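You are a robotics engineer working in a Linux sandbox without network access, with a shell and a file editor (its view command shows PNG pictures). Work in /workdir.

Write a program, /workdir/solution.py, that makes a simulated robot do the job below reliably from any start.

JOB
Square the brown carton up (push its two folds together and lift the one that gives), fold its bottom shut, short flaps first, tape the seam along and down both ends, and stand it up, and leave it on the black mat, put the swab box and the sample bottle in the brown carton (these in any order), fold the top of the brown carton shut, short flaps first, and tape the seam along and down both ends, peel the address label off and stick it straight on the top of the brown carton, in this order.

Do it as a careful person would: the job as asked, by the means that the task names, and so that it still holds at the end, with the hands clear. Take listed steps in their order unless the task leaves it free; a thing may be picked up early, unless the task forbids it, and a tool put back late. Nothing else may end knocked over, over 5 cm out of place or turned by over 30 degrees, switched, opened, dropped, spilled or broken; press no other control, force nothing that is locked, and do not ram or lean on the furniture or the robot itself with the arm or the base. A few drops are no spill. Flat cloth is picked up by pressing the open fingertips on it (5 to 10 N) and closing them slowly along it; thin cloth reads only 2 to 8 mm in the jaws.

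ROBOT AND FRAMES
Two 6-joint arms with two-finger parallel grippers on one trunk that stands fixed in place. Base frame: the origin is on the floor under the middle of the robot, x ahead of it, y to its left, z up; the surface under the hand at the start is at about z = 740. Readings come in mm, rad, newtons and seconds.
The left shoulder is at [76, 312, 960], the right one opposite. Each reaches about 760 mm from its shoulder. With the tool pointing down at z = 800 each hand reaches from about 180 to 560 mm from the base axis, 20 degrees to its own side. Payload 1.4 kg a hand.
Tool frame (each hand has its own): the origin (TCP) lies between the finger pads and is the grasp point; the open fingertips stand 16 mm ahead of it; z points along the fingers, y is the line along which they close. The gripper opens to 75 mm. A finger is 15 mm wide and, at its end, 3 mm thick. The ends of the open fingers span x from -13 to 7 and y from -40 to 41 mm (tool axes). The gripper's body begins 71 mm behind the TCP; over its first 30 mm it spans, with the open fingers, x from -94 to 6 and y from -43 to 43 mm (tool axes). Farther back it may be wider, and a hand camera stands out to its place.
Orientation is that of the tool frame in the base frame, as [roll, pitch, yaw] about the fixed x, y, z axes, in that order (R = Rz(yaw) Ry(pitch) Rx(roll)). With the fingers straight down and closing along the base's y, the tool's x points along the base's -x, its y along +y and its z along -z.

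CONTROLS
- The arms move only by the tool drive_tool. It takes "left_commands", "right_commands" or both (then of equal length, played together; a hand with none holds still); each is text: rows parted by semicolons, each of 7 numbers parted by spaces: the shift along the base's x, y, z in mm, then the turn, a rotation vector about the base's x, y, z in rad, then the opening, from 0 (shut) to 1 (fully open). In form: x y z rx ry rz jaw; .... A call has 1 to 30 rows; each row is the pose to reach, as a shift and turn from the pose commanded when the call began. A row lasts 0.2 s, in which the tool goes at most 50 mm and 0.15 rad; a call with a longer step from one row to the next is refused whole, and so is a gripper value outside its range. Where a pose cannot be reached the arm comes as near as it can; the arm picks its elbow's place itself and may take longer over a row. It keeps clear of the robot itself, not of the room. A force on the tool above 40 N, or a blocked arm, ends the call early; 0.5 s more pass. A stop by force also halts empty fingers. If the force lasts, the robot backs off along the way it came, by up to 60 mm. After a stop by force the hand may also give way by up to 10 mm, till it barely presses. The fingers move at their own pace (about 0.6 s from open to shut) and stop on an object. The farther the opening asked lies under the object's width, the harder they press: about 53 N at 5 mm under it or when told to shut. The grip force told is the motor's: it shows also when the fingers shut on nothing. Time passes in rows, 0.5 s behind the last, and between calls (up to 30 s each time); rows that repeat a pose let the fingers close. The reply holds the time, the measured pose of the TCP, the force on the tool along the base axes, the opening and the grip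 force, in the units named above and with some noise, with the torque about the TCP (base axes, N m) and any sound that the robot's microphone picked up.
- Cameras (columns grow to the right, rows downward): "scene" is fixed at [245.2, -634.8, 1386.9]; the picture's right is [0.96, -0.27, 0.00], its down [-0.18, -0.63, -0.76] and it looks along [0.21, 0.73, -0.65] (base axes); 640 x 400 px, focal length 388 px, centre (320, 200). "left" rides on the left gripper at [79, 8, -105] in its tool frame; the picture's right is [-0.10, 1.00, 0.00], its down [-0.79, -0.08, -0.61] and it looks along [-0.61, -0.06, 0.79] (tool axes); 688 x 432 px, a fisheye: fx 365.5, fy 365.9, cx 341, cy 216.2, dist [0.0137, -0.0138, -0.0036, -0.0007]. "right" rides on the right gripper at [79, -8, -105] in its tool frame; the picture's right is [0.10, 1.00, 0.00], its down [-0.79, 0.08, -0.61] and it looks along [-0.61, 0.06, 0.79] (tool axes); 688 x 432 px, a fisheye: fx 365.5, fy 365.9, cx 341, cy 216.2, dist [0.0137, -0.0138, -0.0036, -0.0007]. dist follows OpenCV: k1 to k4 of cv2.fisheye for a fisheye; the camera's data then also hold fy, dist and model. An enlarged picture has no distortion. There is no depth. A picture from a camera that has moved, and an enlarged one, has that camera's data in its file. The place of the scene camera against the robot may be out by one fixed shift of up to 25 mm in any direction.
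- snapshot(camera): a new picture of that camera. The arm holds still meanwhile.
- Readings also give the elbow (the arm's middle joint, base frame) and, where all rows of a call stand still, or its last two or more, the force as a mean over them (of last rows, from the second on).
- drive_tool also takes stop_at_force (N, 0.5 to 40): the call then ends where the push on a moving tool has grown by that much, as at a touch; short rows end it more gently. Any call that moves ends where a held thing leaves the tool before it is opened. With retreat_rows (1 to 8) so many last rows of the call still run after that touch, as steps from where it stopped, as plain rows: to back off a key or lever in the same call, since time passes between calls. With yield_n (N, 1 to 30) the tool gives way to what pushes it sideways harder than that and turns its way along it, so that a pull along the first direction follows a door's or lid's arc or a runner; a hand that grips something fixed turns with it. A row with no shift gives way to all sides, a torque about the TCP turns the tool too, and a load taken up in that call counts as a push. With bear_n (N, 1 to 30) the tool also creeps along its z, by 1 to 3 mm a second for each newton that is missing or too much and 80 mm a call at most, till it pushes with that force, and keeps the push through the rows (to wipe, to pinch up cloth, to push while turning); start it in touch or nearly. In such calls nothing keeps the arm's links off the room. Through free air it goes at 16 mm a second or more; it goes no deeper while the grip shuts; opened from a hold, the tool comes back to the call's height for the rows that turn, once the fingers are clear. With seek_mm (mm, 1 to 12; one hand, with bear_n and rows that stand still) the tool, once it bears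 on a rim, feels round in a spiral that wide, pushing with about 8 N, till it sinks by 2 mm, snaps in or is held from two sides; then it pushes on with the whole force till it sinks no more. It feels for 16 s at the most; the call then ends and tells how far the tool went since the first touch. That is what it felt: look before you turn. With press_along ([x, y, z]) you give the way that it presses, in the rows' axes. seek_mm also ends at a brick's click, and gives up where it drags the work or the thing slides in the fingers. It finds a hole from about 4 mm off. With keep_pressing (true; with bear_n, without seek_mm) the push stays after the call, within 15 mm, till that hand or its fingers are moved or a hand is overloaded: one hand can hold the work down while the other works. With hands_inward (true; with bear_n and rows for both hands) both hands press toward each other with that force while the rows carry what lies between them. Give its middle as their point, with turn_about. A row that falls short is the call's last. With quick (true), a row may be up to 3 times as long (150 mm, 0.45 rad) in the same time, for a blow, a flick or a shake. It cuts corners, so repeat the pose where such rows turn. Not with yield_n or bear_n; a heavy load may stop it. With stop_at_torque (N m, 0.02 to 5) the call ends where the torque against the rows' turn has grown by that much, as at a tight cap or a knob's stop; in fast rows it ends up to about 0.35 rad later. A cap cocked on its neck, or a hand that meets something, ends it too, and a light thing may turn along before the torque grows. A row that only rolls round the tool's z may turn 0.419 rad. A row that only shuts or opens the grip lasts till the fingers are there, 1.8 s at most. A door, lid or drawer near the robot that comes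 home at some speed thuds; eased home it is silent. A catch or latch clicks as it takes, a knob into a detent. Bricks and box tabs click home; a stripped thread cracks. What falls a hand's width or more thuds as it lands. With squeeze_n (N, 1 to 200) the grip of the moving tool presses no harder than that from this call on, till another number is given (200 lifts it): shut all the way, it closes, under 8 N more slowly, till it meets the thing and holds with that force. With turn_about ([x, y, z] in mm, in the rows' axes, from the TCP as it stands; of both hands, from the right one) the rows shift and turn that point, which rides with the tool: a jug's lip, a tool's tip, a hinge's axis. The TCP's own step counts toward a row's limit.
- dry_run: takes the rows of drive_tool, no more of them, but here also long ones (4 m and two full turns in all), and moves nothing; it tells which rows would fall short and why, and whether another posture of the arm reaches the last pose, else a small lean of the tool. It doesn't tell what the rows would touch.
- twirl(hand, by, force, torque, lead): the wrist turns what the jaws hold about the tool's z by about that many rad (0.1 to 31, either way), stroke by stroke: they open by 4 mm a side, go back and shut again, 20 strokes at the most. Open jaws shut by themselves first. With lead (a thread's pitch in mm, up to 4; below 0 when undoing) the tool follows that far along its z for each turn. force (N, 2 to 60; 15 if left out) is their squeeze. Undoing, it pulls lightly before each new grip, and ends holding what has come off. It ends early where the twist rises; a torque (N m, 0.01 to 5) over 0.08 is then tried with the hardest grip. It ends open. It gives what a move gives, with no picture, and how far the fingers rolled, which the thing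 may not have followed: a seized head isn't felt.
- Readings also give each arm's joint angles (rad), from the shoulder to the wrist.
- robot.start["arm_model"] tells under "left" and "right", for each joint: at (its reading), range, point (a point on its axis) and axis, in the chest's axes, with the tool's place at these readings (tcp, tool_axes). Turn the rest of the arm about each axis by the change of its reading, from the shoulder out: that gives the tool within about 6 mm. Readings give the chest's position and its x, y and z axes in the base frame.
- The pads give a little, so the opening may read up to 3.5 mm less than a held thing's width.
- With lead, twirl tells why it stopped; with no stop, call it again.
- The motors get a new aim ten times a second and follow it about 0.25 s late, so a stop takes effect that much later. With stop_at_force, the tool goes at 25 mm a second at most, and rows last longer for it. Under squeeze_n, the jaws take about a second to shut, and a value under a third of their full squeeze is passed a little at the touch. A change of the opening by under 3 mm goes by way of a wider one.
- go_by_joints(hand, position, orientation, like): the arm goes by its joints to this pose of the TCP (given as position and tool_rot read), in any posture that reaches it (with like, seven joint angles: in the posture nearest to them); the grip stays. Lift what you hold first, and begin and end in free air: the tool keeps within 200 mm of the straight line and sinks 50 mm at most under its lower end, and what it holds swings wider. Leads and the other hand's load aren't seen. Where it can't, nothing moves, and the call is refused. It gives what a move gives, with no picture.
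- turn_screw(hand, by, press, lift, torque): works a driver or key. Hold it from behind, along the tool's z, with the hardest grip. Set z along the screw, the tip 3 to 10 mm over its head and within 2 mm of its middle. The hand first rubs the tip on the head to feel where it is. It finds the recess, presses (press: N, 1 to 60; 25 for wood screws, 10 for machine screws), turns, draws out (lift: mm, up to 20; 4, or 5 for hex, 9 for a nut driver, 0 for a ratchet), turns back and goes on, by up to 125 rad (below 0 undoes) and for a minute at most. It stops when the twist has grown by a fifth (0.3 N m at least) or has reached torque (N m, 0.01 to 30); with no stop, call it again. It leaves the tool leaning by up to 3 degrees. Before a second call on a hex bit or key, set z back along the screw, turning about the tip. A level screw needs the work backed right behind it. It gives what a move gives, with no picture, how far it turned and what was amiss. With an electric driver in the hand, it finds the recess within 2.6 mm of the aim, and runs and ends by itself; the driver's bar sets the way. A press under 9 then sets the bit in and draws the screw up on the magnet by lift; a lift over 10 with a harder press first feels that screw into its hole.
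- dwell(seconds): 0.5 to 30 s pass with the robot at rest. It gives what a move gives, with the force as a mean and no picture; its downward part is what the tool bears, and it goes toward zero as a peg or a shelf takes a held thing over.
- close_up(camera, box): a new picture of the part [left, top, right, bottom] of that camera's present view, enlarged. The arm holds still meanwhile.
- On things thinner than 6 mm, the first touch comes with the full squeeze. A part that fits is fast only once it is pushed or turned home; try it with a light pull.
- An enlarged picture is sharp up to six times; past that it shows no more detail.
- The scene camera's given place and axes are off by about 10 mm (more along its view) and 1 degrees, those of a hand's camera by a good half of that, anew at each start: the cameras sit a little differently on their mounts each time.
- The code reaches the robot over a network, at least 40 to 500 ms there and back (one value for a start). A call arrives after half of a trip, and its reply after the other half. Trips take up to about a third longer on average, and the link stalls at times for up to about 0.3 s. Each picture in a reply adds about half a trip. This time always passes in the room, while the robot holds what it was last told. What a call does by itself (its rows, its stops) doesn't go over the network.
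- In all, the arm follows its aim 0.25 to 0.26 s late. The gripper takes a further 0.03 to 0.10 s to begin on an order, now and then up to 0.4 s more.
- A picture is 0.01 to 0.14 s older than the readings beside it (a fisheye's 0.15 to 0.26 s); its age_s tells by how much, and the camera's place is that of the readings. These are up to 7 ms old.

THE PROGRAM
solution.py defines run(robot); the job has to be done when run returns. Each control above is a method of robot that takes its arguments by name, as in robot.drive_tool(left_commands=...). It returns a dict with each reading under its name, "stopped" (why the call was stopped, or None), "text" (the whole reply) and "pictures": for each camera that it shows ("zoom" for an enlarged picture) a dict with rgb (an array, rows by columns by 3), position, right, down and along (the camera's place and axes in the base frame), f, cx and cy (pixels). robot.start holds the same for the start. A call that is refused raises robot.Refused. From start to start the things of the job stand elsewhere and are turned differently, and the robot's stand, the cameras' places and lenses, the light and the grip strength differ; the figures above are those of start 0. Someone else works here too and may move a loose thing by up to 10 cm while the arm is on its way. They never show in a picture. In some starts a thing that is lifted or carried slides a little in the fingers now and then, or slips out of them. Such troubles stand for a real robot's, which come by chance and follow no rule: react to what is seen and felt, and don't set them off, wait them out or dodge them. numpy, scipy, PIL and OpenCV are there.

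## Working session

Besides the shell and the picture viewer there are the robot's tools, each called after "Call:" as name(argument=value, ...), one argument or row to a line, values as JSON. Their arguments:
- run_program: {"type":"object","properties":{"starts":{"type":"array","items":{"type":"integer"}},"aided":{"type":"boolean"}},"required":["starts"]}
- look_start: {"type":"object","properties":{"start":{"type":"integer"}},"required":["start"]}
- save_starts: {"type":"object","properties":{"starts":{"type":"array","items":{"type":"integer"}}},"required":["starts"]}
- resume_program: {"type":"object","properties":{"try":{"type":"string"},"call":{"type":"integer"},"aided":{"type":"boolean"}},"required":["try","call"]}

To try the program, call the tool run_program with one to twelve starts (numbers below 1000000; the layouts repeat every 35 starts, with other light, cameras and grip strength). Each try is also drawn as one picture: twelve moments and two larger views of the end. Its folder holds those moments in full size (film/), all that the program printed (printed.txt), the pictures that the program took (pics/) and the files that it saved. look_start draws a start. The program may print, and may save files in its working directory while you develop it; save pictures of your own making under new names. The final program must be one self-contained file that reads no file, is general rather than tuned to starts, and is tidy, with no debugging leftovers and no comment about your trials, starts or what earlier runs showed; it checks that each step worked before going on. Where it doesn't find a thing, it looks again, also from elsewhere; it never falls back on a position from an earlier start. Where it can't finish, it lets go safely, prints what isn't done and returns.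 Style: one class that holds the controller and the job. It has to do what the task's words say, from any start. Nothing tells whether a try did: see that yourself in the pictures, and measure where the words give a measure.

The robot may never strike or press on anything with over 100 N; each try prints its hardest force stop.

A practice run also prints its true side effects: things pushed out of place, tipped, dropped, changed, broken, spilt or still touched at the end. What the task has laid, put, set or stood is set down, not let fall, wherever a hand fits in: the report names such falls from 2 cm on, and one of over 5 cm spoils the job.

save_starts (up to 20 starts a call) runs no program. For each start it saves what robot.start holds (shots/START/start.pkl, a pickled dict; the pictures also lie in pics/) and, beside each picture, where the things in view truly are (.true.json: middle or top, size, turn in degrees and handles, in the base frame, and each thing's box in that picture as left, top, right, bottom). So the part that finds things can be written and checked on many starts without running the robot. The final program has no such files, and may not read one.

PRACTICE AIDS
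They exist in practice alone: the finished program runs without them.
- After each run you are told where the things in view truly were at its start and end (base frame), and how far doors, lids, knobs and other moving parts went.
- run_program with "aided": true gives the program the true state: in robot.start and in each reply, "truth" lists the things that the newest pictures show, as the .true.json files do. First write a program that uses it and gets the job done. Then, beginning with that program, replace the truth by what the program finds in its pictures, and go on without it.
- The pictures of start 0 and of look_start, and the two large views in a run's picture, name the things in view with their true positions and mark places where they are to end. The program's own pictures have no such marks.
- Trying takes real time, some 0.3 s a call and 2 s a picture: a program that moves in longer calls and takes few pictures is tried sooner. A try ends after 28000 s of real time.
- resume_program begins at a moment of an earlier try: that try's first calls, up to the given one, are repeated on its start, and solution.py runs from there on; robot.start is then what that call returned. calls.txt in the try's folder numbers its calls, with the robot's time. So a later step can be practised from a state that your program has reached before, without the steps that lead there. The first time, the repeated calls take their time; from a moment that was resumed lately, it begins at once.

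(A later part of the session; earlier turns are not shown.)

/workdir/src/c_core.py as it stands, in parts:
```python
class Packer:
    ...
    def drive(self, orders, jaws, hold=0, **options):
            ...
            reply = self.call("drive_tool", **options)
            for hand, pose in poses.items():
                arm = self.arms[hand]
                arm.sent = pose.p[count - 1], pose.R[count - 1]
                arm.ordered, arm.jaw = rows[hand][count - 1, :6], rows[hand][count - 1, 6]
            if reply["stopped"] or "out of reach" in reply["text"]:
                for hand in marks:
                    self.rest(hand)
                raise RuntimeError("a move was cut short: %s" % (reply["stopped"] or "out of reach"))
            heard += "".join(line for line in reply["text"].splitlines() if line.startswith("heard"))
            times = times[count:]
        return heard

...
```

Call:
run_program(
  starts=[41,88,96,101,104,86,102,94,82,75,91,72],
  aided=true,
)

```text
start 41: the program ran to its end; ended at 1239 s after 515 calls; force stops 0; side effects: none; picture: runs/101_start41/film.png
truly, at the start (base frame, mm): brown carton middle [321.0, 80.0, 744.0], turned -84.0 degrees; black mat top [335.0, 0.0, 742.0], turned -90.0 degrees; swab box middle [353.0, 259.0, 760.0], turned -20.0 degrees; brown carton inside top [277.0, 75.0, 815.0], turned -84.0 degrees; sample bottle middle [221.0, 312.0, 777.0], turned -179.0 degrees; address label middle [526.0, 285.0, 815.0], turned -92.0 degrees; brown carton back bottom flap middle [249.0, -68.0, 753.0], turned to 0.0 degrees (shut 90.0, open 0.0); brown carton back wall middle [335.0, -59.0, 753.0], turned to 178.0 degrees (shut 90.0, open 0.0); brown carton front bottom flap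 middle [235.0, 71.0, 744.0], turned to 0.0 degrees (shut 90.0, open 0.0); brown carton right bottom flap middle [256.0, -98.0, 746.0], turned to -0.0 degrees (shut 90.0, open 0.0); brown carton left bottom flap middle [236.0, 101.0, 750.0], turned to 0.0 degrees (shut 90.0, open 0.0); brown carton right wall middle [339.0, -90.0, 746.0], turned to 2.0 degrees (shut 90.0, open 0.0); brown carton left wall middle [318.0, 110.0, 750.0], turned to 2.0 degrees (shut 90.0, open 0.0); brown carton back top flap middle [421.0, -50.0, 753.0], turned to 0.0 degrees (shut 90.0, open 0.0); brown carton right top flap middle [420.0, -81.0, 746.0], turned to -0.0 degrees (shut 90.0, open 0.0); brown carton front top flap middle [407.0, 89.0, 744.0], turned to 0.0 degrees (shut 90.0, open 0.0)
truly, at the end (base frame, mm): brown carton middle [503.0, 9.0, 794.0], turned -48.0 degrees; black mat top [335.0, 0.0, 742.0], turned -90.0 degrees; address label middle [452.0, -43.0, 847.0], turned -138.0 degrees; green tea towel middle [308.0, -476.0, 757.0]; red tape gun middle [413.0, -287.0, 769.0], turned 15.0 degrees; brown carton back wall middle [399.0, -90.0, 794.0], turned to 91.4 degrees (shut 90.0, open 0.0); brown carton back top flap middle [426.0, -66.0, 845.0], turned to 90.3 degrees (shut 90.0, open 0.0); brown carton left wall middle [383.0, 35.0, 794.0], turned to 88.6 degrees (shut 90.0, open 0.0); brown carton right top flap middle [495.0, -90.0, 841.0], turned to 90.2 degrees (shut 90.0, open 0.0); label feeder middle [552.0, 284.0, 777.0], turned -92.0 degrees; brown carton left top flap middle [407.0, 9.0, 841.0], turned to 90.0 degrees (shut 90.0, open 0.0); red cloth middle [277.0, -662.0, 757.0]; brown carton right wall middle [520.0, -116.0, 794.0], turned to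 88.6 degrees (shut 90.0, open 0.0); brown carton front top flap middle [477.0, -15.0, 845.0], turned to 90.2 degrees (shut 90.0, open 0.0); blue cloth middle [434.0, -639.0, 757.0]
truly, parts that move: brown carton back bottom flap turns from 90 (shut) to 0 (open) degrees: 0 at the start, 0 to 90.4 on the way, 90 at the end; brown carton back wall turns from 90 (shut) to 0 (open) degrees: 178 at the start, 45 to 178 on the way, 91.4 at the end; brown carton front bottom flap turns from 90 (shut) to 0 (open) degrees: 0 at the start, 0 to 90.4 on the way, 90 at the end; brown carton right bottom flap turns from 90 (shut) to 0 (open) degrees: -0 at the start, -0 to 151.2 on the way, 89.7 at the end; brown carton left bottom flap turns from 90 (shut) to 0 (open) degrees: 0 at the start, 0 to 150.5 on the way, 89.7 at the end; brown carton right wall turns from 90 (shut) to 0 (open) degrees: 2 at the start, 2 to 135 on the way, 88.6 at the end; brown carton left wall turns from 90 (shut) to 0 (open) degrees: 2 at the start, 2 to 135 on the way, 88.6 at the end; brown carton back top flap turns from 90 (shut) to 0 (open) degrees: 0 at the start, -1.1 to 90.4 on the way, 90.3 at the end

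start 88: the program ran to its end; ended at 1252 s after 564 calls; force stops 0; side effects: none; picture: runs/101_start88/film.png
truly, at the start (base frame, mm): brown carton middle [357.0, -27.0, 744.0], turned -99.0 degrees; black mat top [335.0, -50.0, 742.0], turned -90.0 degrees; swab box middle [367.0, 223.0, 760.0], turned 3.0 degrees; brown carton inside top [313.0, -19.0, 815.0], turned -99.0 degrees; sample bottle middle [246.0, 220.0, 777.0], turned 87.0 degrees; address label middle [526.0, 211.0, 815.0], turned -89.0 degrees; brown carton back wall middle [334.0, -165.0, 753.0], turned to 178.0 degrees (shut 90.0, open 0.0); brown carton back bottom flap middle [249.0, -150.0, 753.0], turned to 0.0 degrees (shut 90.0, open 0.0); brown carton back top flap middle [420.0, -179.0, 753.0], turned to 0.0 degrees (shut 90.0, open 0.0); brown carton front bottom flap middle [272.0, -12.0, 744.0], turned to 0.0 degrees (shut 90.0, open 0.0); brown carton left wall middle [362.0, 3.0, 750.0], turned to 2.0 degrees (shut 90.0, open 0.0); brown carton left bottom flap middle [281.0, 17.0, 750.0], turned to 0.0 degrees (shut 90.0, open 0.0); brown carton front top flap middle [442.0, -41.0, 744.0], turned to 0.0 degrees (shut 90.0, open 0.0); brown carton left top flap middle [444.0, -10.0, 750.0], turned to 0.0 degrees (shut 90.0, open 0.0); red tape gun middle [364.0, -346.0, 769.0], turned 10.0 degrees; label feeder middle [552.0, 211.0, 777.0], turned -89.0 degrees
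truly, at the end (base frame, mm): brown carton middle [457.0, -91.0, 794.0], turned -91.0 degrees; black mat top [335.0, -50.0, 742.0], turned -90.0 degrees; address label middle [383.0, -92.0, 847.0], turned -179.0 degrees; red tape gun middle [365.0, -347.0, 769.0], turned 10.0 degrees; brown carton right top flap middle [384.0, -158.0, 841.0], turned to 90.0 degrees (shut 90.0, open 0.0); brown carton right wall middle [384.0, -194.0, 794.0], turned to 88.6 degrees (shut 90.0, open 0.0); brown carton back top flap middle [349.0, -93.0, 845.0], turned to 90.3 degrees (shut 90.0, open 0.0); green tea towel middle [308.0, -526.0, 757.0]; brown carton back wall middle [313.0, -93.0, 794.0], turned to 91.4 degrees (shut 90.0, open 0.0); brown carton front top flap middle [421.0, -91.0, 845.0], turned to 90.3 degrees (shut 90.0, open 0.0); brown carton left top flap middle [386.0, -26.0, 841.0], turned to 90.0 degrees (shut 90.0, open 0.0); brown carton left wall middle [386.0, 10.0, 794.0], turned to 88.6 degrees (shut 90.0, open 0.0); label feeder middle [552.0, 211.0, 777.0], turned -89.0 degrees
truly, parts that move: brown carton back wall turns from 90 (shut) to 0 (open) degrees: 178 at the start, 45 to 178 on the way, 91.4 at the end; brown carton back bottom flap turns from 90 (shut) to 0 (open) degrees: 0 at the start, 0 to 90.3 on the way, 90 at the end; brown carton back top flap turns from 90 (shut) to 0 (open) degrees: 0 at the start, -0.8 to 90.4 on the way, 90.3 at the end; brown carton front bottom flap turns from 90 (shut) to 0 (open) degrees: 0 at the start, 0 to 90.4 on the way, 90 at the end; brown carton left wall turns from 90 (shut) to 0 (open) degrees: 2 at the start, 2 to 135 on the way, 88.6 at the end; brown carton left bottom flap turns from 90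 (shut) to 0 (open) degrees: 0 at the start, 0 to 148.3 on the way, 89.7 at the end; brown carton front top flap turns from 90 (shut) to 0 (open) degrees: 0 at the start, -1.1 to 90.4 on the way, 90.3 at the end; brown carton left top flap turns from 90 (shut) to 0 (open) degrees: 0 at the start, -1.5 to 136.3 on the way, 90 at the end

start 96: the program ran to its end; ended at 1353 s after 558 calls; force stops 0; side effects: none; picture: runs/101_start96/film.png
truly, at the start (base frame, mm): brown carton middle [343.0, -55.0, 744.0], turned 26.0 degrees; black mat top [335.0, -50.0, 742.0], turned -90.0 degrees; swab box middle [361.0, 213.0, 760.0], turned 72.0 degrees; brown carton inside top [362.0, -96.0, 815.0], turned 26.0 degrees; sample bottle middle [252.0, 272.0, 777.0], turned -164.0 degrees; address label middle [469.0, 233.0, 815.0], turned -91.0 degrees; brown carton left wall middle [315.0, -68.0, 750.0], turned to 2.0 degrees (shut 90.0, open 0.0); brown carton left bottom flap middle [351.0, -143.0, 750.0], turned to 0.0 degrees (shut 90.0, open 0.0); brown carton front bottom flap middle [380.0, -133.0, 744.0], turned to 0.0 degrees (shut 90.0, open 0.0); brown carton left top flap middle [280.0, 6.0, 750.0], turned to 0.0 degrees (shut 90.0, open 0.0); brown carton front top flap middle [305.0, 22.0, 744.0], turned to 0.0 degrees (shut 90.0, open 0.0); brown carton back top flap middle [431.0, 83.0, 753.0], turned to 0.0 degrees (shut 90.0, open 0.0); brown carton back wall middle [469.0, 5.0, 753.0], turned to 178.0 degrees (shut 90.0, open 0.0); brown carton back bottom flap middle [506.0, -73.0, 753.0], turned to 0.0 degrees (shut 90.0, open 0.0); label feeder middle [495.0, 232.0, 777.0], turned -91.0 degrees; red tape gun middle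 [362.0, -352.0, 769.0], turned 8.0 degrees
truly, at the end (base frame, mm): black mat top [335.0, -50.0, 742.0], turned -90.0 degrees; address label middle [399.0, -74.0, 847.0], turned -176.0 degrees; red tape gun middle [363.0, -355.0, 769.0], turned 8.0 degrees; brown carton right top flap middle [402.0, -138.0, 841.0], turned to 90.5 degrees (shut 90.0, open 0.0); brown carton right wall middle [406.0, -173.0, 794.0], turned to 87.2 degrees (shut 90.0, open 0.0); green tea towel middle [308.0, -526.0, 757.0]; brown carton back top flap middle [364.0, -77.0, 845.0], turned to 90.2 degrees (shut 90.0, open 0.0); brown carton back wall middle [328.0, -79.0, 794.0], turned to 92.8 degrees (shut 90.0, open 0.0); label feeder middle [495.0, 232.0, 777.0], turned -91.0 degrees; brown carton front top flap middle [436.0, -66.0, 845.0], turned to 90.3 degrees (shut 90.0, open 0.0); brown carton left top flap middle [397.0, -5.0, 841.0], turned to 90.0 degrees (shut 90.0, open 0.0); brown carton left wall middle [394.0, 30.0, 794.0], turned to 87.2 degrees (shut 90.0, open 0.0); red cloth middle [277.0, -712.0, 757.0]
truly, parts that move: brown carton left wall turns from 90 (shut) to 0 (open) degrees: 2 at the start, 2 to 135 on the way, 87.2 at the end; brown carton left bottom flap turns from 90 (shut) to 0 (open) degrees: 0 at the start, 0 to 151.4 on the way, 89.7 at the end; brown carton front bottom flap turns from 90 (shut) to 0 (open) degrees: 0 at the start, 0 to 90.4 on the way, 90 at the end; brown carton left top flap turns from 90 (shut) to 0 (open) degrees: 0 at the start, -1.5 to 136.4 on the way, 90 at the end; brown carton front top flap turns from 90 (shut) to 0 (open) degrees: 0 at the start, -3.4 to 90.4 on the way, 90.3 at the end; brown carton back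 top flap turns from 90 (shut) to 0 (open) degrees: 0 at the start, -2 to 90.4 on the way, 90.2 at the end; brown carton back wall turns from 90 (shut) to 0 (open) degrees: 178 at the start, 45 to 178 on the way, 92.8 at the end; brown carton back bottom flap turns from 90 (shut) to 0 (open) degrees: 0 at the start, 0 to 90.2 on the way, 90 at the end

start 101: the program ran to its end; ended at 1647 s after 687 calls; force stops 0; side effects: none; picture: runs/101_start101/film.png
truly, at the start (base frame, mm): brown carton middle [325.0, 64.0, 744.0], turned -89.0 degrees; black mat top [335.0, 50.0, 742.0], turned -90.0 degrees; swab box middle [420.0, 348.0, 760.0], turned -89.0 degrees; brown carton inside top [281.0, 63.0, 815.0], turned -89.0 degrees; sample bottle middle [231.0, 352.0, 777.0], turned -145.0 degrees; address label middle [519.0, 306.0, 815.0], turned -81.0 degrees; brown carton back bottom flap middle [242.0, -78.0, 753.0], turned to 0.0 degrees (shut 90.0, open 0.0); brown carton back wall middle [329.0, -76.0, 753.0], turned to 178.0 degrees (shut 90.0, open 0.0); brown carton front bottom flap middle [239.0, 62.0, 744.0], turned to 0.0 degrees (shut 90.0, open 0.0); brown carton left bottom flap middle [242.0, 92.0, 750.0], turned to 0.0 degrees (shut 90.0, open 0.0); brown carton left wall middle [324.0, 94.0, 750.0], turned to 2.0 degrees (shut 90.0, open 0.0); brown carton right bottom flap middle [247.0, -108.0, 746.0], turned to -0.0 degrees (shut 90.0, open 0.0); brown carton right wall middle [329.0, -106.0, 746.0], turned to 2.0 degrees (shut 90.0, open 0.0); brown carton back top flap middle [415.0, -74.0, 753.0], turned to 0.0 degrees (shut 90.0, open 0.0); brown carton front top flap middle [411.0, 66.0, 744.0], turned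 to 0.0 degrees (shut 90.0, open 0.0); brown carton left top flap middle [407.0, 96.0, 750.0], turned to 0.0 degrees (shut 90.0, open 0.0)
truly, at the end (base frame, mm): brown carton middle [454.0, -12.0, 794.0], turned -90.0 degrees; black mat top [335.0, 50.0, 742.0], turned -90.0 degrees; address label middle [380.0, -16.0, 847.0], turned -180.0 degrees; red tape gun middle [259.0, -220.0, 770.0], turned 127.0 degrees; green tea towel middle [308.0, -426.0, 757.0]; brown carton right top flap middle [381.0, -81.0, 841.0], turned to 90.5 degrees (shut 90.0, open 0.0); brown carton right wall middle [382.0, -116.0, 794.0], turned to 87.2 degrees (shut 90.0, open 0.0); brown carton left wall middle [383.0, 87.0, 794.0], turned to 87.2 degrees (shut 90.0, open 0.0); brown carton left top flap middle [384.0, 52.0, 841.0], turned to 90.0 degrees (shut 90.0, open 0.0); brown carton back top flap middle [346.0, -18.0, 845.0], turned to 90.2 degrees (shut 90.0, open 0.0); red cloth middle [277.0, -612.0, 757.0]; brown carton back wall middle [311.0, -17.0, 794.0], turned to 92.8 degrees (shut 90.0, open 0.0); label feeder middle [545.0, 310.0, 777.0], turned -81.0 degrees; brown carton front top flap middle [419.0, -11.0, 845.0], turned to 90.3 degrees (shut 90.0, open 0.0); blue cloth middle [434.0, -589.0, 757.0]; short divider middle [533.0, -570.0, 771.0], turned -90.0 degrees
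truly, parts that move: brown carton back bottom flap turns from 90 (shut) to 0 (open) degrees: 0 at the start, 0 to 90.3 on the way, 90 at the end; brown carton back wall turns from 90 (shut) to 0 (open) degrees: 178 at the start, 45 to 178 on the way, 92.8 at the end; brown carton front bottom flap turns from 90 (shut) to 0 (open) degrees: 0 at the start, 0 to 90.4 on the way, 90 at the end; brown carton left bottom flap turns from 90 (shut) to 0 (open) degrees: 0 at the start, 0 to 149.1 on the way, 89.7 at the end; brown carton left wall turns from 90 (shut) to 0 (open) degrees: 2 at the start, 2 to 135 on the way, 87.2 at the end; brown carton right bottom flap turns from 90 (shut) to 0 (open) degrees: -0 at the start, -0 to 151.1 on the way, 89.7 at the end; brown carton right wall turns from 90 (shut) to 0 (open) degrees: 2 at the start, 2 to 135 on the way, 87.2 at the end; brown carton back top flap turns from 90 (shut) to 0 (open) degrees: 0 at the start, -0.8 to 90.4 on the way, 90.2 at the end

start 104: the program ran to its end; ended at 1305 s after 554 calls; force stops 0; side effects: none; picture: runs/101_start104/film.png
truly, at the start (base frame, mm): black mat top [485.0, 50.0, 742.0], turned -90.0 degrees; swab box middle [510.0, 328.0, 760.0], turned 146.0 degrees; brown carton inside top [496.0, 139.0, 815.0], turned -97.0 degrees; sample bottle middle [389.0, 319.0, 777.0], turned -112.0 degrees; address label middle [635.0, 328.0, 815.0], turned -87.0 degrees; brown carton back bottom flap middle [438.0, 5.0, 753.0], turned to 0.0 degrees (shut 90.0, open 0.0); brown carton right bottom flap middle [438.0, -25.0, 746.0], turned to -0.0 degrees (shut 90.0, open 0.0); brown carton left bottom flap middle [462.0, 174.0, 750.0], turned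 to 0.0 degrees (shut 90.0, open 0.0); brown carton front bottom flap middle [454.0, 144.0, 744.0], turned to 0.0 degrees (shut 90.0, open 0.0); brown carton back wall middle [524.0, -5.0, 753.0], turned to 178.0 degrees (shut 90.0, open 0.0); brown carton right wall middle [520.0, -35.0, 746.0], turned to 2.0 degrees (shut 90.0, open 0.0); brown carton left wall middle [544.0, 164.0, 750.0], turned to 2.0 degrees (shut 90.0, open 0.0); brown carton right top flap middle [602.0, -44.0, 746.0], turned to -0.0 degrees (shut 90.0, open 0.0); brown carton back top flap middle [609.0, -15.0, 753.0], turned to 0.0 degrees (shut 90.0, open 0.0); red tape gun middle [523.0, -268.0, 769.0], turned 6.0 degrees; label feeder middle [661.0, 329.0, 777.0], turned -87.0 degrees
truly, at the end (base frame, mm): brown carton middle [536.0, -11.0, 794.0], turned -89.0 degrees; address label middle [464.0, -19.0, 847.0], turned -177.0 degrees; green tea towel middle [458.0, -426.0, 757.0]; brown carton right top flap middle [464.0, -82.0, 841.0], turned to 90.0 degrees (shut 90.0, open 0.0); brown carton right wall middle [466.0, -118.0, 794.0], turned to 87.2 degrees (shut 90.0, open 0.0); brown carton left wall middle [461.0, 86.0, 794.0], turned to 87.2 degrees (shut 90.0, open 0.0); red tape gun middle [518.0, -269.0, 769.0], turned 6.0 degrees; brown carton left top flap middle [464.0, 51.0, 841.0], turned to 90.0 degrees (shut 90.0, open 0.0); brown carton back top flap middle [428.0, -20.0, 845.0], turned to 90.3 degrees (shut 90.0, open 0.0); brown carton back wall middle [392.0, -21.0, 794.0], turned to 92.8 degrees (shut 90.0, open 0.0); red cloth middle [427.0, -612.0, 757.0]; brown carton front top flap middle [500.0, -12.0, 845.0], turned to 90.3 degrees (shut 90.0, open 0.0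)
truly, parts that move: brown carton back bottom flap turns from 90 (shut) to 0 (open) degrees: 0 at the start, -1.5 to 90.1 on the way, 90 at the end; brown carton right bottom flap turns from 90 (shut) to 0 (open) degrees: -0 at the start, -0 to 148.1 on the way, 89.7 at the end; brown carton left bottom flap turns from 90 (shut) to 0 (open) degrees: 0 at the start, -0.1 to 149.8 on the way, 89.7 at the end; brown carton front bottom flap turns from 90 (shut) to 0 (open) degrees: 0 at the start, -1.5 to 90.4 on the way, 90 at the end; brown carton back wall turns from 90 (shut) to 0 (open) degrees: 178 at the start, 45 to 178 on the way, 92.8 at the end; brown carton right wall turns from 90 (shut) to 0 (open) degrees: 2 at the start, 2 to 135 on the way, 87.2 at the end; brown carton left wall turns from 90 (shut) to 0 (open) degrees: 2 at the start, 2 to 135 on the way, 87.2 at the end; brown carton right top flap turns from 90 (shut) to 0 (open) degrees: -0 at the start, -0 to 148.2 on the way, 90 at the end

start 86: the program ran to its end; ended at 441 s after 198 calls; force stops 0; side effects: none; picture: runs/101_start86/film.png
truly, at the start (base frame, mm): brown carton middle [540.0, -203.0, 744.0], turned -116.0 degrees; black mat top [535.0, -150.0, 742.0], turned -90.0 degrees; swab box middle [542.0, 165.0, 760.0], turned 166.0 degrees; brown carton inside top [500.0, -184.0, 815.0], turned -116.0 degrees; sample bottle middle [485.0, 79.0, 777.0], turned -141.0 degrees; address label middle [705.0, 113.0, 815.0], turned -101.0 degrees; brown carton back bottom flap middle [402.0, -292.0, 753.0], turned to 0.0 degrees (shut 90.0, open 0.0); brown carton front bottom flap middle [462.0, -166.0, 744.0], turned to 0.0 degrees (shut 90.0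, open 0.0); brown carton left bottom flap middle [479.0, -141.0, 750.0], turned to 0.0 degrees (shut 90.0, open 0.0); brown carton right bottom flap middle [392.0, -321.0, 746.0], turned to -0.0 degrees (shut 90.0, open 0.0); brown carton back wall middle [480.0, -330.0, 753.0], turned to 178.0 degrees (shut 90.0, open 0.0); brown carton left wall middle [553.0, -176.0, 750.0], turned to 2.0 degrees (shut 90.0, open 0.0); brown carton right wall middle [467.0, -357.0, 746.0], turned to 2.0 degrees (shut 90.0, open 0.0); brown carton left top flap middle [627.0, -212.0, 750.0], turned to 0.0 degrees (shut 90.0, open 0.0); brown carton back top flap middle [558.0, -367.0, 753.0], turned to 0.0 degrees (shut 90.0, open 0.0); brown carton front top flap middle [618.0, -240.0, 744.0], turned to 0.0 degrees (shut 90.0, open 0.0)
truly, at the end (base frame, mm): brown carton middle [407.0, -159.0, 863.0], turned -78.0 degrees; swab box middle [542.0, 165.0, 760.0], turned 166.0 degrees; brown carton inside top [477.0, -144.0, 908.0], turned -78.0 degrees; sample bottle middle [485.0, 79.0, 777.0], turned -141.0 degrees; address label middle [705.0, 113.0, 815.0], turned -101.0 degrees; brown carton front bottom flap middle [407.0, -159.0, 950.0], turned to 0.4 degrees (shut 90.0, open 0.0); brown carton right bottom flap middle [491.0, -209.0, 910.0], turned to 91.1 degrees (shut 90.0, open 0.0); brown carton right wall middle [499.0, -244.0, 863.0], turned to 89.8 degrees (shut 90.0, open 0.0); brown carton front top flap middle [407.0, -159.0, 777.0], turned to -0.2 degrees (shut 90.0, open 0.0); brown carton left bottom flap middle [464.0, -79.0, 911.0], turned to 88.5 degrees (shut 90.0, open 0.0); brown carton right top flap middle [499.0, -244.0, 781.0], turned to 0.1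 degrees (shut 90.0, open 0.0); brown carton back bottom flap middle [548.0, -129.0, 950.0], turned to 0.0 degrees (shut 90.0, open 0.0); brown carton left wall middle [457.0, -44.0, 863.0], turned to 89.8 degrees (shut 90.0, open 0.0); brown carton back wall middle [548.0, -129.0, 863.0], turned to 90.2 degrees (shut 90.0, open 0.0); brown carton left top flap middle [457.0, -44.0, 781.0], turned to 0.0 degrees (shut 90.0, open 0.0); brown carton back top flap middle [548.0, -129.0, 777.0], turned to 0.4 degrees (shut 90.0, open 0.0)
truly, parts that move: brown carton back bottom flap turns from 90 (shut) to 0 (open) degrees: 0 at the start, 0 to 0 on the way, 0 at the end; brown carton front bottom flap turns from 90 (shut) to 0 (open) degrees: 0 at the start, 0 to 0.4 on the way, 0.4 at the end; brown carton left bottom flap turns from 90 (shut) to 0 (open) degrees: 0 at the start, 0 to 148.7 on the way, 88.5 at the end; brown carton right bottom flap turns from 90 (shut) to 0 (open) degrees: -0 at the start, -0 to 151.9 on the way, 91.1 at the end; brown carton back wall turns from 90 (shut) to 0 (open) degrees: 178 at the start, 45 to 178 on the way, 90.2 at the end; brown carton left wall turns from 90 (shut) to 0 (open) degrees: 2 at the start, 2 to 135 on the way, 89.8 at the end; brown carton right wall turns from 90 (shut) to 0 (open) degrees: 2 at the start, 2 to 135 on the way, 89.8 at the end; brown carton left top flap turns from 90 (shut) to 0 (open) degrees: 0 at the start, 0 to 0 on the way, 0 at the end

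start 102: the program ran to its end; ended at 513 s after 213 calls; force stops 1, the hardest at 40 N; side effects: none; picture: runs/101_start102/film.png
truly, at the start (base frame, mm): brown carton middle [480.0, 70.0, 744.0], turned -90.0 degrees; black mat top [485.0, 0.0, 742.0], turned -90.0 degrees; swab box middle [470.0, 242.0, 760.0], turned -171.0 degrees; brown carton inside top [435.0, 70.0, 815.0], turned -90.0 degrees; sample bottle middle [677.0, 172.0, 777.0], turned -76.0 degrees; address label middle [640.0, 275.0, 815.0], turned -90.0 degrees; brown carton back bottom flap middle [394.0, -70.0, 753.0], turned to 0.0 degrees (shut 90.0, open 0.0); brown carton left bottom flap middle [398.0, 100.0, 750.0], turned to 0.0 degrees (shut 90.0, open 0.0); brown carton right bottom flap middle [398.0, -100.0, 746.0], turned to -0.0 degrees (shut 90.0, open 0.0); brown carton front bottom flap middle [394.0, 70.0, 744.0], turned to 0.0 degrees (shut 90.0, open 0.0); brown carton left wall middle [480.0, 100.0, 750.0], turned to 2.0 degrees (shut 90.0, open 0.0); brown carton back wall middle [480.0, -70.0, 753.0], turned to 178.0 degrees (shut 90.0, open 0.0); brown carton right wall middle [480.0, -100.0, 746.0], turned to 2.0 degrees (shut 90.0, open 0.0); brown carton left top flap middle [562.0, 100.0, 750.0], turned to 0.0 degrees (shut 90.0, open 0.0); brown carton back top flap middle [566.0, -70.0, 753.0], turned to 0.0 degrees (shut 90.0, open 0.0); brown carton right top flap middle [562.0, -100.0, 746.0], turned to -0.0 degrees (shut 90.0, open 0.0)
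truly, at the end (base frame, mm): brown carton middle [393.0, -124.0, 863.0], turned -71.0 degrees; black mat top [485.0, 0.0, 742.0], turned -90.0 degrees; swab box middle [459.0, 267.0, 760.0], turned -175.0 degrees; brown carton inside top [461.0, -101.0, 908.0], turned -71.0 degrees; sample bottle middle [371.0, 301.0, 777.0], turned -32.0 degrees; address label middle [640.0, 275.0, 815.0], turned -90.0 degrees; brown carton front bottom flap middle [393.0, -124.0, 950.0], turned to 0.3 degrees (shut 90.0, open 0.0); brown carton right bottom flap middle [483.0, -165.0, 918.0], turned to 78.1 degrees (shut 90.0, open 0.0); brown carton right wall middle [494.0, -198.0, 863.0], turned to 89.5 degrees (shut 90.0, open 0.0); brown carton front top flap middle [393.0, -124.0, 777.0], turned to 0.0 degrees (shut 90.0, open 0.0); green tea towel middle [458.0, -476.0, 757.0]; brown carton right top flap middle [494.0, -197.0, 781.0], turned to 1.2 degrees (shut 90.0, open 0.0); brown carton left bottom flap middle [440.0, -39.0, 910.0], turned to 90.9 degrees (shut 90.0, open 0.0); red tape gun middle [526.0, -298.0, 769.0], turned 10.0 degrees; brown carton back bottom flap middle [529.0, -79.0, 950.0], turned to 0.0 degrees (shut 90.0, open 0.0); brown carton left wall middle [428.0, -5.0, 863.0], turned to 89.5 degrees (shut 90.0, open 0.0)
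truly, parts that move: brown carton back bottom flap turns from 90 (shut) to 0 (open) degrees: 0 at the start, 0 to 0 on the way, 0 at the end; brown carton left bottom flap turns from 90 (shut) to 0 (open) degrees: 0 at the start, 0 to 152.1 on the way, 90.9 at the end; brown carton right bottom flap turns from 90 (shut) to 0 (open) degrees: -0 at the start, -0 to 153 on the way, 78.1 at the end; brown carton front bottom flap turns from 90 (shut) to 0 (open) degrees: 0 at the start, 0 to 0.3 on the way, 0.3 at the end; brown carton left wall turns from 90 (shut) to 0 (open) degrees: 2 at the start, 2 to 135 on the way, 89.5 at the end; brown carton back wall turns from 90 (shut) to 0 (open) degrees: 178 at the start, 45 to 178 on the way, 90.5 at the end; brown carton right wall turns from 90 (shut) to 0 (open) degrees: 2 at the start, 2 to 135 on the way, 89.5 at the end; brown carton left top flap turns from 90 (shut) to 0 (open) degrees: 0 at the start, 0 to 2.4 on the way, 1.3 at the end

start 94: the program ran to its end; ended at 1287 s after 576 calls; force stops 1, the hardest at 56 N; side effects: none; picture: runs/101_start94/film.png
truly, at the start (base frame, mm): brown carton middle [399.0, 90.0, 744.0], turned -98.0 degrees; black mat top [385.0, 50.0, 742.0], turned -90.0 degrees; swab box middle [399.0, 324.0, 760.0], turned 91.0 degrees; brown carton inside top [355.0, 97.0, 815.0], turned -98.0 degrees; sample bottle middle [316.0, 306.0, 777.0], turned -113.0 degrees; address label middle [488.0, 331.0, 815.0], turned -88.0 degrees; brown carton back bottom flap middle [293.0, -36.0, 753.0], turned to 0.0 degrees (shut 90.0, open 0.0); brown carton back wall middle [379.0, -48.0, 753.0], turned to 178.0 degrees (shut 90.0, open 0.0); brown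 carton front bottom flap middle [313.0, 103.0, 744.0], turned to 0.0 degrees (shut 90.0, open 0.0); brown carton left bottom flap middle [322.0, 132.0, 750.0], turned to 0.0 degrees (shut 90.0, open 0.0); brown carton left wall middle [403.0, 120.0, 750.0], turned to 2.0 degrees (shut 90.0, open 0.0); brown carton back top flap middle [464.0, -61.0, 753.0], turned to 0.0 degrees (shut 90.0, open 0.0); label feeder middle [514.0, 332.0, 777.0], turned -88.0 degrees; brown carton front top flap middle [484.0, 78.0, 744.0], turned to 0.0 degrees (shut 90.0, open 0.0); brown carton left top flap middle [485.0, 108.0, 750.0], turned to 0.0 degrees (shut 90.0, open 0.0); red tape gun middle [495.0, -274.0, 769.0], turned 3.0 degrees
truly, at the end (base frame, mm): brown carton middle [501.0, -12.0, 794.0], turned -90.0 degrees; black mat top [385.0, 50.0, 742.0], turned -90.0 degrees; address label middle [428.0, -16.0, 847.0], turned -179.0 degrees; green tea towel middle [358.0, -426.0, 757.0]; brown carton right top flap middle [428.0, -81.0, 840.0], turned to 91.6 degrees (shut 90.0, open 0.0); brown carton right wall middle [430.0, -117.0, 794.0], turned to 87.2 degrees (shut 90.0, open 0.0); label feeder middle [514.0, 332.0, 777.0], turned -88.0 degrees; brown carton left wall middle [429.0, 87.0, 794.0], turned to 87.2 degrees (shut 90.0, open 0.0); red tape gun middle [495.0, -273.0, 769.0], turned 4.0 degrees; brown carton left top flap middle [431.0, 51.0, 841.0], turned to 89.9 degrees (shut 90.0, open 0.0); red cloth middle [327.0, -612.0, 757.0]; brown carton back top flap middle [393.0, -18.0, 845.0], turned to 90.3 degrees (shut 90.0, open 0.0); brown carton back wall middle [358.0, -18.0, 794.0], turned to 92.8 degrees (shut 90.0, open 0.0); brown carton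 front top flap middle [466.0, -12.0, 845.0], turned to 90.2 degrees (shut 90.0, open 0.0); blue cloth middle [484.0, -589.0, 757.0]
truly, parts that move: brown carton back bottom flap turns from 90 (shut) to 0 (open) degrees: 0 at the start, 0 to 90.4 on the way, 90 at the end; brown carton back wall turns from 90 (shut) to 0 (open) degrees: 178 at the start, 45 to 178 on the way, 92.8 at the end; brown carton front bottom flap turns from 90 (shut) to 0 (open) degrees: 0 at the start, 0 to 90.4 on the way, 90 at the end; brown carton left bottom flap turns from 90 (shut) to 0 (open) degrees: 0 at the start, 0 to 151.3 on the way, 89.7 at the end; brown carton left wall turns from 90 (shut) to 0 (open) degrees: 2 at the start, 2 to 135 on the way, 87.2 at the end; brown carton back top flap turns from 90 (shut) to 0 (open) degrees: 0 at the start, -0.2 to 90.4 on the way, 90.3 at the end; brown carton front top flap turns from 90 (shut) to 0 (open) degrees: 0 at the start, -1.9 to 90.5 on the way, 90.2 at the end; brown carton left top flap turns from 90 (shut) to 0 (open) degrees: 0 at the start, -1.3 to 136.3 on the way, 89.9 at the end

start 82: the program ran to its end; ended at 1101 s after 507 calls; force stops 0; side effects: none; picture: runs/101_start82/film.png
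truly, at the start (base frame, mm): brown carton middle [498.0, -83.0, 744.0], turned -78.0 degrees; black mat top [485.0, -100.0, 742.0], turned -90.0 degrees; swab box middle [372.0, 77.0, 762.0], turned -97.0 degrees; brown carton inside top [454.0, -92.0, 815.0], turned -78.0 degrees; sample bottle middle [485.0, 178.0, 777.0], turned -139.0 degrees; address label middle [627.0, 179.0, 815.0], turned -101.0 degrees; brown carton left bottom flap middle [411.0, -71.0, 750.0], turned to 0.0 degrees (shut 90.0, open 0.0); brown carton front bottom flap middle [413.0, -101.0, 744.0], turned to 0.0 degrees (shut 90.0, open 0.0); brown carton back bottom flap middle [443.0, -238.0, 753.0], turned to 0.0 degrees (shut 90.0, open 0.0); brown carton left wall middle [491.0, -53.0, 750.0], turned to 2.0 degrees (shut 90.0, open 0.0); brown carton back wall middle [527.0, -219.0, 753.0], turned to 178.0 degrees (shut 90.0, open 0.0); brown carton left top flap middle [572.0, -36.0, 750.0], turned to 0.0 degrees (shut 90.0, open 0.0); brown carton front top flap middle [582.0, -64.0, 744.0], turned to 0.0 degrees (shut 90.0, open 0.0); brown carton back top flap middle [612.0, -201.0, 753.0], turned to 0.0 degrees (shut 90.0, open 0.0); red tape gun middle [543.0, -400.0, 769.0], turned 10.0 degrees
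truly, at the end (base frame, mm): brown carton middle [520.0, -68.0, 794.0], turned -87.0 degrees; address label middle [448.0, -78.0, 847.0], turned -176.0 degrees; brown carton right top flap middle [450.0, -142.0, 841.0], turned to 90.0 degrees (shut 90.0, open 0.0); brown carton right wall middle [453.0, -177.0, 794.0], turned to 87.2 degrees (shut 90.0, open 0.0); brown carton back top flap middle [412.0, -80.0, 845.0], turned to 90.3 degrees (shut 90.0, open 0.0); brown carton back wall middle [377.0, -82.0, 794.0], turned to 92.8 degrees (shut 90.0, open 0.0); brown carton front top flap middle [484.0, -70.0, 845.0], turned to 90.2 degrees (shut 90.0, open 0.0); green tea towel middle [458.0, -576.0, 757.0]; red tape gun middle [542.0, -399.0, 769.0], turned 11.0 degrees; brown carton left wall middle [443.0, 26.0, 794.0], turned to 87.2 degrees (shut 90.0, open 0.0); brown carton left top flap middle [446.0, -9.0, 841.0], turned to 90.0 degrees (shut 90.0, open 0.0)
truly, parts that move: brown carton left bottom flap turns from 90 (shut) to 0 (open) degrees: 0 at the start, 0 to 149.6 on the way, 89.7 at the end; brown carton front bottom flap turns from 90 (shut) to 0 (open) degrees: 0 at the start, 0 to 90.4 on the way, 90 at the end; brown carton back bottom flap turns from 90 (shut) to 0 (open) degrees: 0 at the start, 0 to 90.3 on the way, 90 at the end; brown carton left wall turns from 90 (shut) to 0 (open) degrees: 2 at the start, 2 to 135 on the way, 87.2 at the end; brown carton back wall turns from 90 (shut) to 0 (open) degrees: 178 at the start, 45 to 178 on the way, 92.8 at the end; brown carton left top flap turns from 90 (shut) to 0 (open) degrees: 0 at the start, 0 to 136.4 on the way, 90 at the end; brown carton front top flap turns from 90 (shut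) to 0 (open) degrees: 0 at the start, -0.8 to 90.4 on the way, 90.2 at the end; brown carton back top flap turns from 90 (shut) to 0 (open) degrees: 0 at the start, -0.5 to 90.4 on the way, 90.3 at the end

start 75: the program ran to its end; ended at 1094 s after 514 calls; force stops 0; side effects: none; picture: runs/101_start75/film.png
truly, at the start (base frame, mm): brown carton middle [456.0, -28.0, 744.0], turned -64.0 degrees; black mat top [435.0, -50.0, 742.0], turned -90.0 degrees; swab box middle [492.0, 224.0, 760.0], turned 73.0 degrees; brown carton inside top [416.0, -48.0, 815.0], turned -64.0 degrees; sample bottle middle [385.0, 213.0, 777.0], turned 8.0 degrees; address label middle [581.0, 230.0, 815.0], turned -93.0 degrees; brown carton left bottom flap middle [369.0, -38.0, 750.0], turned to 0.0 degrees (shut 90.0, open 0.0); brown carton front bottom flap middle [378.0, -67.0, 744.0], turned to 0.0 degrees (shut 90.0, open 0.0); brown carton left wall middle [442.0, -2.0, 750.0], turned to 2.0 degrees (shut 90.0, open 0.0); brown carton back bottom flap middle [441.0, -192.0, 753.0], turned to 0.0 degrees (shut 90.0, open 0.0); brown carton left top flap middle [516.0, 35.0, 750.0], turned to 0.0 degrees (shut 90.0, open 0.0); brown carton back wall middle [518.0, -154.0, 753.0], turned to 178.0 degrees (shut 90.0, open 0.0); brown carton front top flap middle [533.0, 10.0, 744.0], turned to 0.0 degrees (shut 90.0, open 0.0); brown carton back top flap middle [595.0, -115.0, 753.0], turned to 0.0 degrees (shut 90.0, open 0.0); red tape gun middle [481.0, -343.0, 769.0], turned 12.0 degrees
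truly, at the end (base frame, mm): brown carton middle [521.0, -62.0, 794.0], turned -85.0 degrees; address label middle [448.0, -78.0, 847.0], turned -175.0 degrees; brown carton right top flap middle [454.0, -138.0, 841.0], turned to 90.2 degrees (shut 90.0, open 0.0); brown carton right wall middle [458.0, -173.0, 794.0], turned to 87.2 degrees (shut 90.0, open 0.0); brown carton back top flap middle [414.0, -78.0, 845.0], turned to 90.3 degrees (shut 90.0, open 0.0); red tape gun middle [471.0, -343.0, 769.0], turned 13.0 degrees; brown carton back wall middle [378.0, -81.0, 794.0], turned to 92.8 degrees (shut 90.0, open 0.0); green tea towel middle [408.0, -526.0, 757.0]; brown carton front top flap middle [485.0, -65.0, 845.0], turned to 90.3 degrees (shut 90.0, open 0.0); brown carton left wall middle [440.0, 30.0, 794.0], turned to 87.2 degrees (shut 90.0, open 0.0); brown carton left top flap middle [445.0, -6.0, 841.0], turned to 90.0 degrees (shut 90.0, open 0.0)
truly, parts that move: brown carton left bottom flap turns from 90 (shut) to 0 (open) degrees: 0 at the start, 0 to 150.2 on the way, 89.7 at the end; brown carton front bottom flap turns from 90 (shut) to 0 (open) degrees: 0 at the start, 0 to 90.4 on the way, 90 at the end; brown carton left wall turns from 90 (shut) to 0 (open) degrees: 2 at the start, 2 to 135 on the way, 87.2 at the end; brown carton back bottom flap turns from 90 (shut) to 0 (open) degrees: 0 at the start, 0 to 90.4 on the way, 90 at the end; brown carton left top flap turns from 90 (shut) to 0 (open) degrees: 0 at the start, -0.6 to 136.4 on the way, 90 at the end; brown carton back wall turns from 90 (shut) to 0 (open) degrees: 178 at the start, 45 to 178 on the way, 92.8 at the end; brown carton front top flap turns from 90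 (shut) to 0 (open) degrees: 0 at the start, -2 to 90.4 on the way, 90.3 at the end; brown carton back top flap turns from 90 (shut) to 0 (open) degrees: 0 at the start, -0.8 to 90.4 on the way, 90.3 at the end

start 91: the program ran to its end; ended at 1218 s after 517 calls; force stops 0; side effects: none; picture: runs/101_start91/film.png
truly, at the start (base frame, mm): brown carton middle [430.0, 120.0, 744.0], turned -90.0 degrees; black mat top [435.0, 50.0, 742.0], turned -90.0 degrees; swab box middle [476.0, 294.0, 761.0], turned -137.0 degrees; brown carton inside top [385.0, 120.0, 815.0], turned -90.0 degrees; sample bottle middle [299.0, 335.0, 777.0], turned 43.0 degrees; address label middle [590.0, 325.0, 815.0], turned -90.0 degrees; brown carton back bottom flap middle [344.0, -20.0, 753.0], turned to 0.0 degrees (shut 90.0, open 0.0); brown carton right bottom flap middle [348.0, -50.0, 746.0], turned to -0.0 degrees (shut 90.0, open 0.0); brown carton back wall middle [430.0, -20.0, 753.0], turned to 178.0 degrees (shut 90.0, open 0.0); brown carton right wall middle [430.0, -50.0, 746.0], turned to 2.0 degrees (shut 90.0, open 0.0); brown carton front bottom flap middle [344.0, 120.0, 744.0], turned to 0.0 degrees (shut 90.0, open 0.0); brown carton left bottom flap middle [348.0, 150.0, 750.0], turned to 0.0 degrees (shut 90.0, open 0.0); brown carton left wall middle [430.0, 150.0, 750.0], turned to 2.0 degrees (shut 90.0, open 0.0); brown carton back top flap middle [516.0, -20.0, 753.0], turned to 0.0 degrees (shut 90.0, open 0.0); brown carton right top flap middle [512.0, -50.0, 746.0], turned to -0.0 degrees (shut 90.0, open 0.0); red tape gun middle [464.0, -246.0, 769.0], turned 10.0 degrees
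truly, at the end (base frame, mm): brown carton middle [539.0, -11.0, 794.0], turned -89.0 degrees; address label middle [466.0, -19.0, 847.0], turned 179.0 degrees; green tea towel middle [408.0, -426.0, 757.0]; red tape gun middle [466.0, -244.0, 769.0], turned 11.0 degrees; brown carton right top flap middle [467.0, -81.0, 841.0], turned to 90.0 degrees (shut 90.0, open 0.0); brown carton right wall middle [468.0, -117.0, 794.0], turned to 87.2 degrees (shut 90.0, open 0.0); brown carton left wall middle [466.0, 87.0, 794.0], turned to 87.2 degrees (shut 90.0, open 0.0); brown carton back top flap middle [431.0, -19.0, 845.0], turned to 90.2 degrees (shut 90.0, open 0.0); brown carton left top flap middle [468.0, 51.0, 841.0], turned to 90.0 degrees (shut 90.0, open 0.0); brown carton back wall middle [396.0, -19.0, 794.0], turned to 92.8 degrees (shut 90.0, open 0.0); red cloth middle [377.0, -612.0, 757.0]; brown carton front top flap middle [503.0, -12.0, 845.0], turned to 90.3 degrees (shut 90.0, open 0.0); label feeder middle [616.0, 325.0, 777.0], turned -90.0 degrees
truly, parts that move: brown carton back bottom flap turns from 90 (shut) to 0 (open) degrees: 0 at the start, 0 to 90.3 on the way, 90 at the end; brown carton right bottom flap turns from 90 (shut) to 0 (open) degrees: -0 at the start, -0 to 150.4 on the way, 89.7 at the end; brown carton back wall turns from 90 (shut) to 0 (open) degrees: 178 at the start, 45 to 178 on the way, 92.8 at the end; brown carton right wall turns from 90 (shut) to 0 (open) degrees: 2 at the start, 2 to 135 on the way, 87.2 at the end; brown carton front bottom flap turns from 90 (shut) to 0 (open) degrees: 0 at the start, 0 to 90.4 on the way, 90 at the end; brown carton left bottom flap turns from 90 (shut) to 0 (open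) degrees: 0 at the start, 0 to 151.2 on the way, 89.7 at the end; brown carton left wall turns from 90 (shut) to 0 (open) degrees: 2 at the start, 2 to 135 on the way, 87.2 at the end; brown carton back top flap turns from 90 (shut) to 0 (open) degrees: 0 at the start, 0 to 90.4 on the way, 90.2 at the end

start 72: the program ran to its end; ended at 1127 s after 491 calls; force stops 0; side effects: none; picture: runs/101_start72/film.png
truly, at the start (base frame, mm): brown carton middle [480.0, 70.0, 744.0], turned -90.0 degrees; black mat top [485.0, 0.0, 742.0], turned -90.0 degrees; swab box middle [448.0, 270.0, 760.0], turned -179.0 degrees; brown carton inside top [435.0, 70.0, 815.0], turned -90.0 degrees; sample bottle middle [358.0, 228.0, 777.0], turned -94.0 degrees; address label middle [640.0, 275.0, 815.0], turned -90.0 degrees; brown carton back bottom flap middle [394.0, -70.0, 753.0], turned to 0.0 degrees (shut 90.0, open 0.0); brown carton right bottom flap middle [398.0, -100.0, 746.0], turned to -0.0 degrees (shut 90.0, open 0.0); brown carton left bottom flap middle [398.0, 100.0, 750.0], turned to 0.0 degrees (shut 90.0, open 0.0); brown carton front bottom flap middle [394.0, 70.0, 744.0], turned to 0.0 degrees (shut 90.0, open 0.0); brown carton back wall middle [480.0, -70.0, 753.0], turned to 178.0 degrees (shut 90.0, open 0.0); brown carton right wall middle [480.0, -100.0, 746.0], turned to 2.0 degrees (shut 90.0, open 0.0); brown carton left wall middle [480.0, 100.0, 750.0], turned to 2.0 degrees (shut 90.0, open 0.0); brown carton back top flap middle [566.0, -70.0, 753.0], turned to 0.0 degrees (shut 90.0, open 0.0); brown carton left top flap middle [562.0, 100.0, 750.0], turned to 0.0 degrees (shut 90.0, open 0.0); brown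 carton front top flap middle [566.0, 70.0, 744.0], turned to 0.0 degrees (shut 90.0, open 0.0)
truly, at the end (base frame, mm): brown carton middle [536.0, -65.0, 794.0], turned -88.0 degrees; black mat top [485.0, 0.0, 742.0], turned -90.0 degrees; address label middle [463.0, -74.0, 847.0], turned -178.0 degrees; brown carton right top flap middle [465.0, -137.0, 841.0], turned to 90.0 degrees (shut 90.0, open 0.0); brown carton right wall middle [468.0, -172.0, 794.0], turned to 87.2 degrees (shut 90.0, open 0.0); brown carton back top flap middle [428.0, -75.0, 845.0], turned to 90.3 degrees (shut 90.0, open 0.0); brown carton back wall middle [393.0, -76.0, 794.0], turned to 92.8 degrees (shut 90.0, open 0.0); green tea towel middle [458.0, -476.0, 757.0]; red tape gun middle [517.0, -295.0, 769.0], turned 11.0 degrees; brown carton front top flap middle [500.0, -66.0, 845.0], turned to 90.3 degrees (shut 90.0, open 0.0); brown carton left wall middle [461.0, 31.0, 794.0], turned to 87.2 degrees (shut 90.0, open 0.0); brown carton left top flap middle [464.0, -4.0, 841.0], turned to 90.0 degrees (shut 90.0, open 0.0)
truly, parts that move: brown carton back bottom flap turns from 90 (shut) to 0 (open) degrees: 0 at the start, 0 to 90.3 on the way, 90 at the end; brown carton right bottom flap turns from 90 (shut) to 0 (open) degrees: -0 at the start, -0 to 150.3 on the way, 89.7 at the end; brown carton left bottom flap turns from 90 (shut) to 0 (open) degrees: 0 at the start, 0 to 151 on the way, 89.7 at the end; brown carton front bottom flap turns from 90 (shut) to 0 (open) degrees: 0 at the start, 0 to 90.4 on the way, 90 at the end; brown carton back wall turns from 90 (shut) to 0 (open) degrees: 178 at the start, 45 to 178 on the way, 92.8 at the end; brown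 carton right wall turns from 90 (shut) to 0 (open) degrees: 2 at the start, 2 to 135 on the way, 87.2 at the end; brown carton left wall turns from 90 (shut) to 0 (open) degrees: 2 at the start, 2 to 135 on the way, 87.2 at the end; brown carton back top flap turns from 90 (shut) to 0 (open) degrees: 0 at the start, 0 to 90.4 on the way, 90.3 at the end
```

```bash
cd /workdir; G='TROUBLE|END|Not done|leant|stopped' W=220 N=14 ./logs | grep -v hardest | sed 's/C[=~].*//; s/; the commanded.*//; s/RuntimeError//; s/<_d[a-z]*//g'
```

```text
== 101_start41
END calls 515 cpu 77 time 1238.8 troubles 0 MB 277
== 101_start72
END calls 491 cpu 66 time 1127.1 troubles 0 MB 282
== 101_start75
END calls 514 cpu 72 time 1093.8 troubles 0 MB 280
== 101_start82
END calls 507 cpu 67 time 1100.6 troubles 0 MB 279
== 101_start86
TROUBLE move<lift_off<fold_short ('the left hand cannot reach [459.  -8. 996.]')
TROUBLE travel<bring<fold_short ('the right hand cannot reach its next pose')
TROUBLE travel<bring<fold_short ('the right hand cannot reach its next pose')
TROUBLE travel<bring<fold_short ('the right hand cannot reach its next pose')
TROUBLE travel<bring<fold_short ('the right hand cannot reach its next pose')
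Not done: fold the short bottom flaps; fold and tape the long bottom flaps; stand the carton up; put the swab box in; put the sample bottle in; slide the carton back; fold the short top flaps; fold and tape the long top 
END calls 198 cpu 44 time 441.4 troubles 5 MB 280
== 101_start88
   [510] stopped in row 8 (left hand): the held thing left the tool
TROUBLE drive<move<peel<label ('a move was cut short: stopped in row 8 (left hand): the held thing left the tool
END calls 564 cpu 99 time 1252.5 troubles 1 MB 322
== 101_start91
END calls 517 cpu 73 time 1218.1 troubles 0 MB 278
== 101_start94
   [33] stopped in row 2 (left hand): the force on the tool passed its limit at 56 N (the readings are from after the stop)
TROUBLE drive<move<reach<pick<fetch<make_room ('a move was cut short: stopped in row 2 (left hand): the force on the tool passed its limit at 56 N (the readings are from after the stop
END calls 576 cpu 96 time 1287.0 troubles 1 MB 280
== 101_start96
END calls 558 cpu 101 time 1353.0 troubles 0 MB 325
== 101_start101
   [294] stopped in row 12 (left hand): the held thing left the tool
TROUBLE drive<travel<stow ('a move was cut short: stopped in row 12 (left hand): the held thing left the tool
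TROUBLE pick<return_gun ('there is no room to grip the gun')
TROUBLE pick<stage_gun<return_gun ('there is no room to grip the gun')
TROUBLE pick<stage_gun<return_gun ('there is no room to grip the gun')
TROUBLE pick<stage_gun<return_gun ('there is no room to grip the gun')
TROUBLE pick<stage_gun<return_gun ('there is no room to grip the gun')
TROUBLE locate<pick<stage_gun<return_gun<give_up ('the gun is not in sight')
Not done: put the tape gun back
END calls 687 cpu 123 time 1646.5 troubles 7 MB 281
== 101_start102
TROUBLE move<lift_off<fold_short ('the left hand cannot reach [442.  -4. 996.]')
TROUBLE travel<bring<fold_short ('the right hand cannot reach its next pose')
TROUBLE travel<bring<fold_short ('the right hand cannot reach its next pose')
TROUBLE travel<bring<fold_short ('the right hand cannot reach its next pose')
TROUBLE travel<bring<fold_short ('the right hand cannot reach its next pose')
   [192] stopped in row 1 (right hand): the force on the tool passed its limit at 40 N (the readings are from after the stop)
TROUBLE drive<drive ('a move was cut short: stopped in row 1 (right hand): the force on the tool passed its limit at 40 N (the readings are from after the sto
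Not done: fold the short bottom flaps; fold and tape the long bottom flaps; stand the carton up; put the swab box in; put the sample bottle in; slide the carton back; fold the short top flaps; fold and tape the long top 
END calls 213 cpu 44 time 513.1 troubles 6 MB 276
== 101_start104
TROUBLE move<reach<pick<take_gun<tape<close ('the right hand cannot reach [ 344. -213.  814.]')
END calls 554 cpu 76 time 1304.6 troubles 1 MB 276
```

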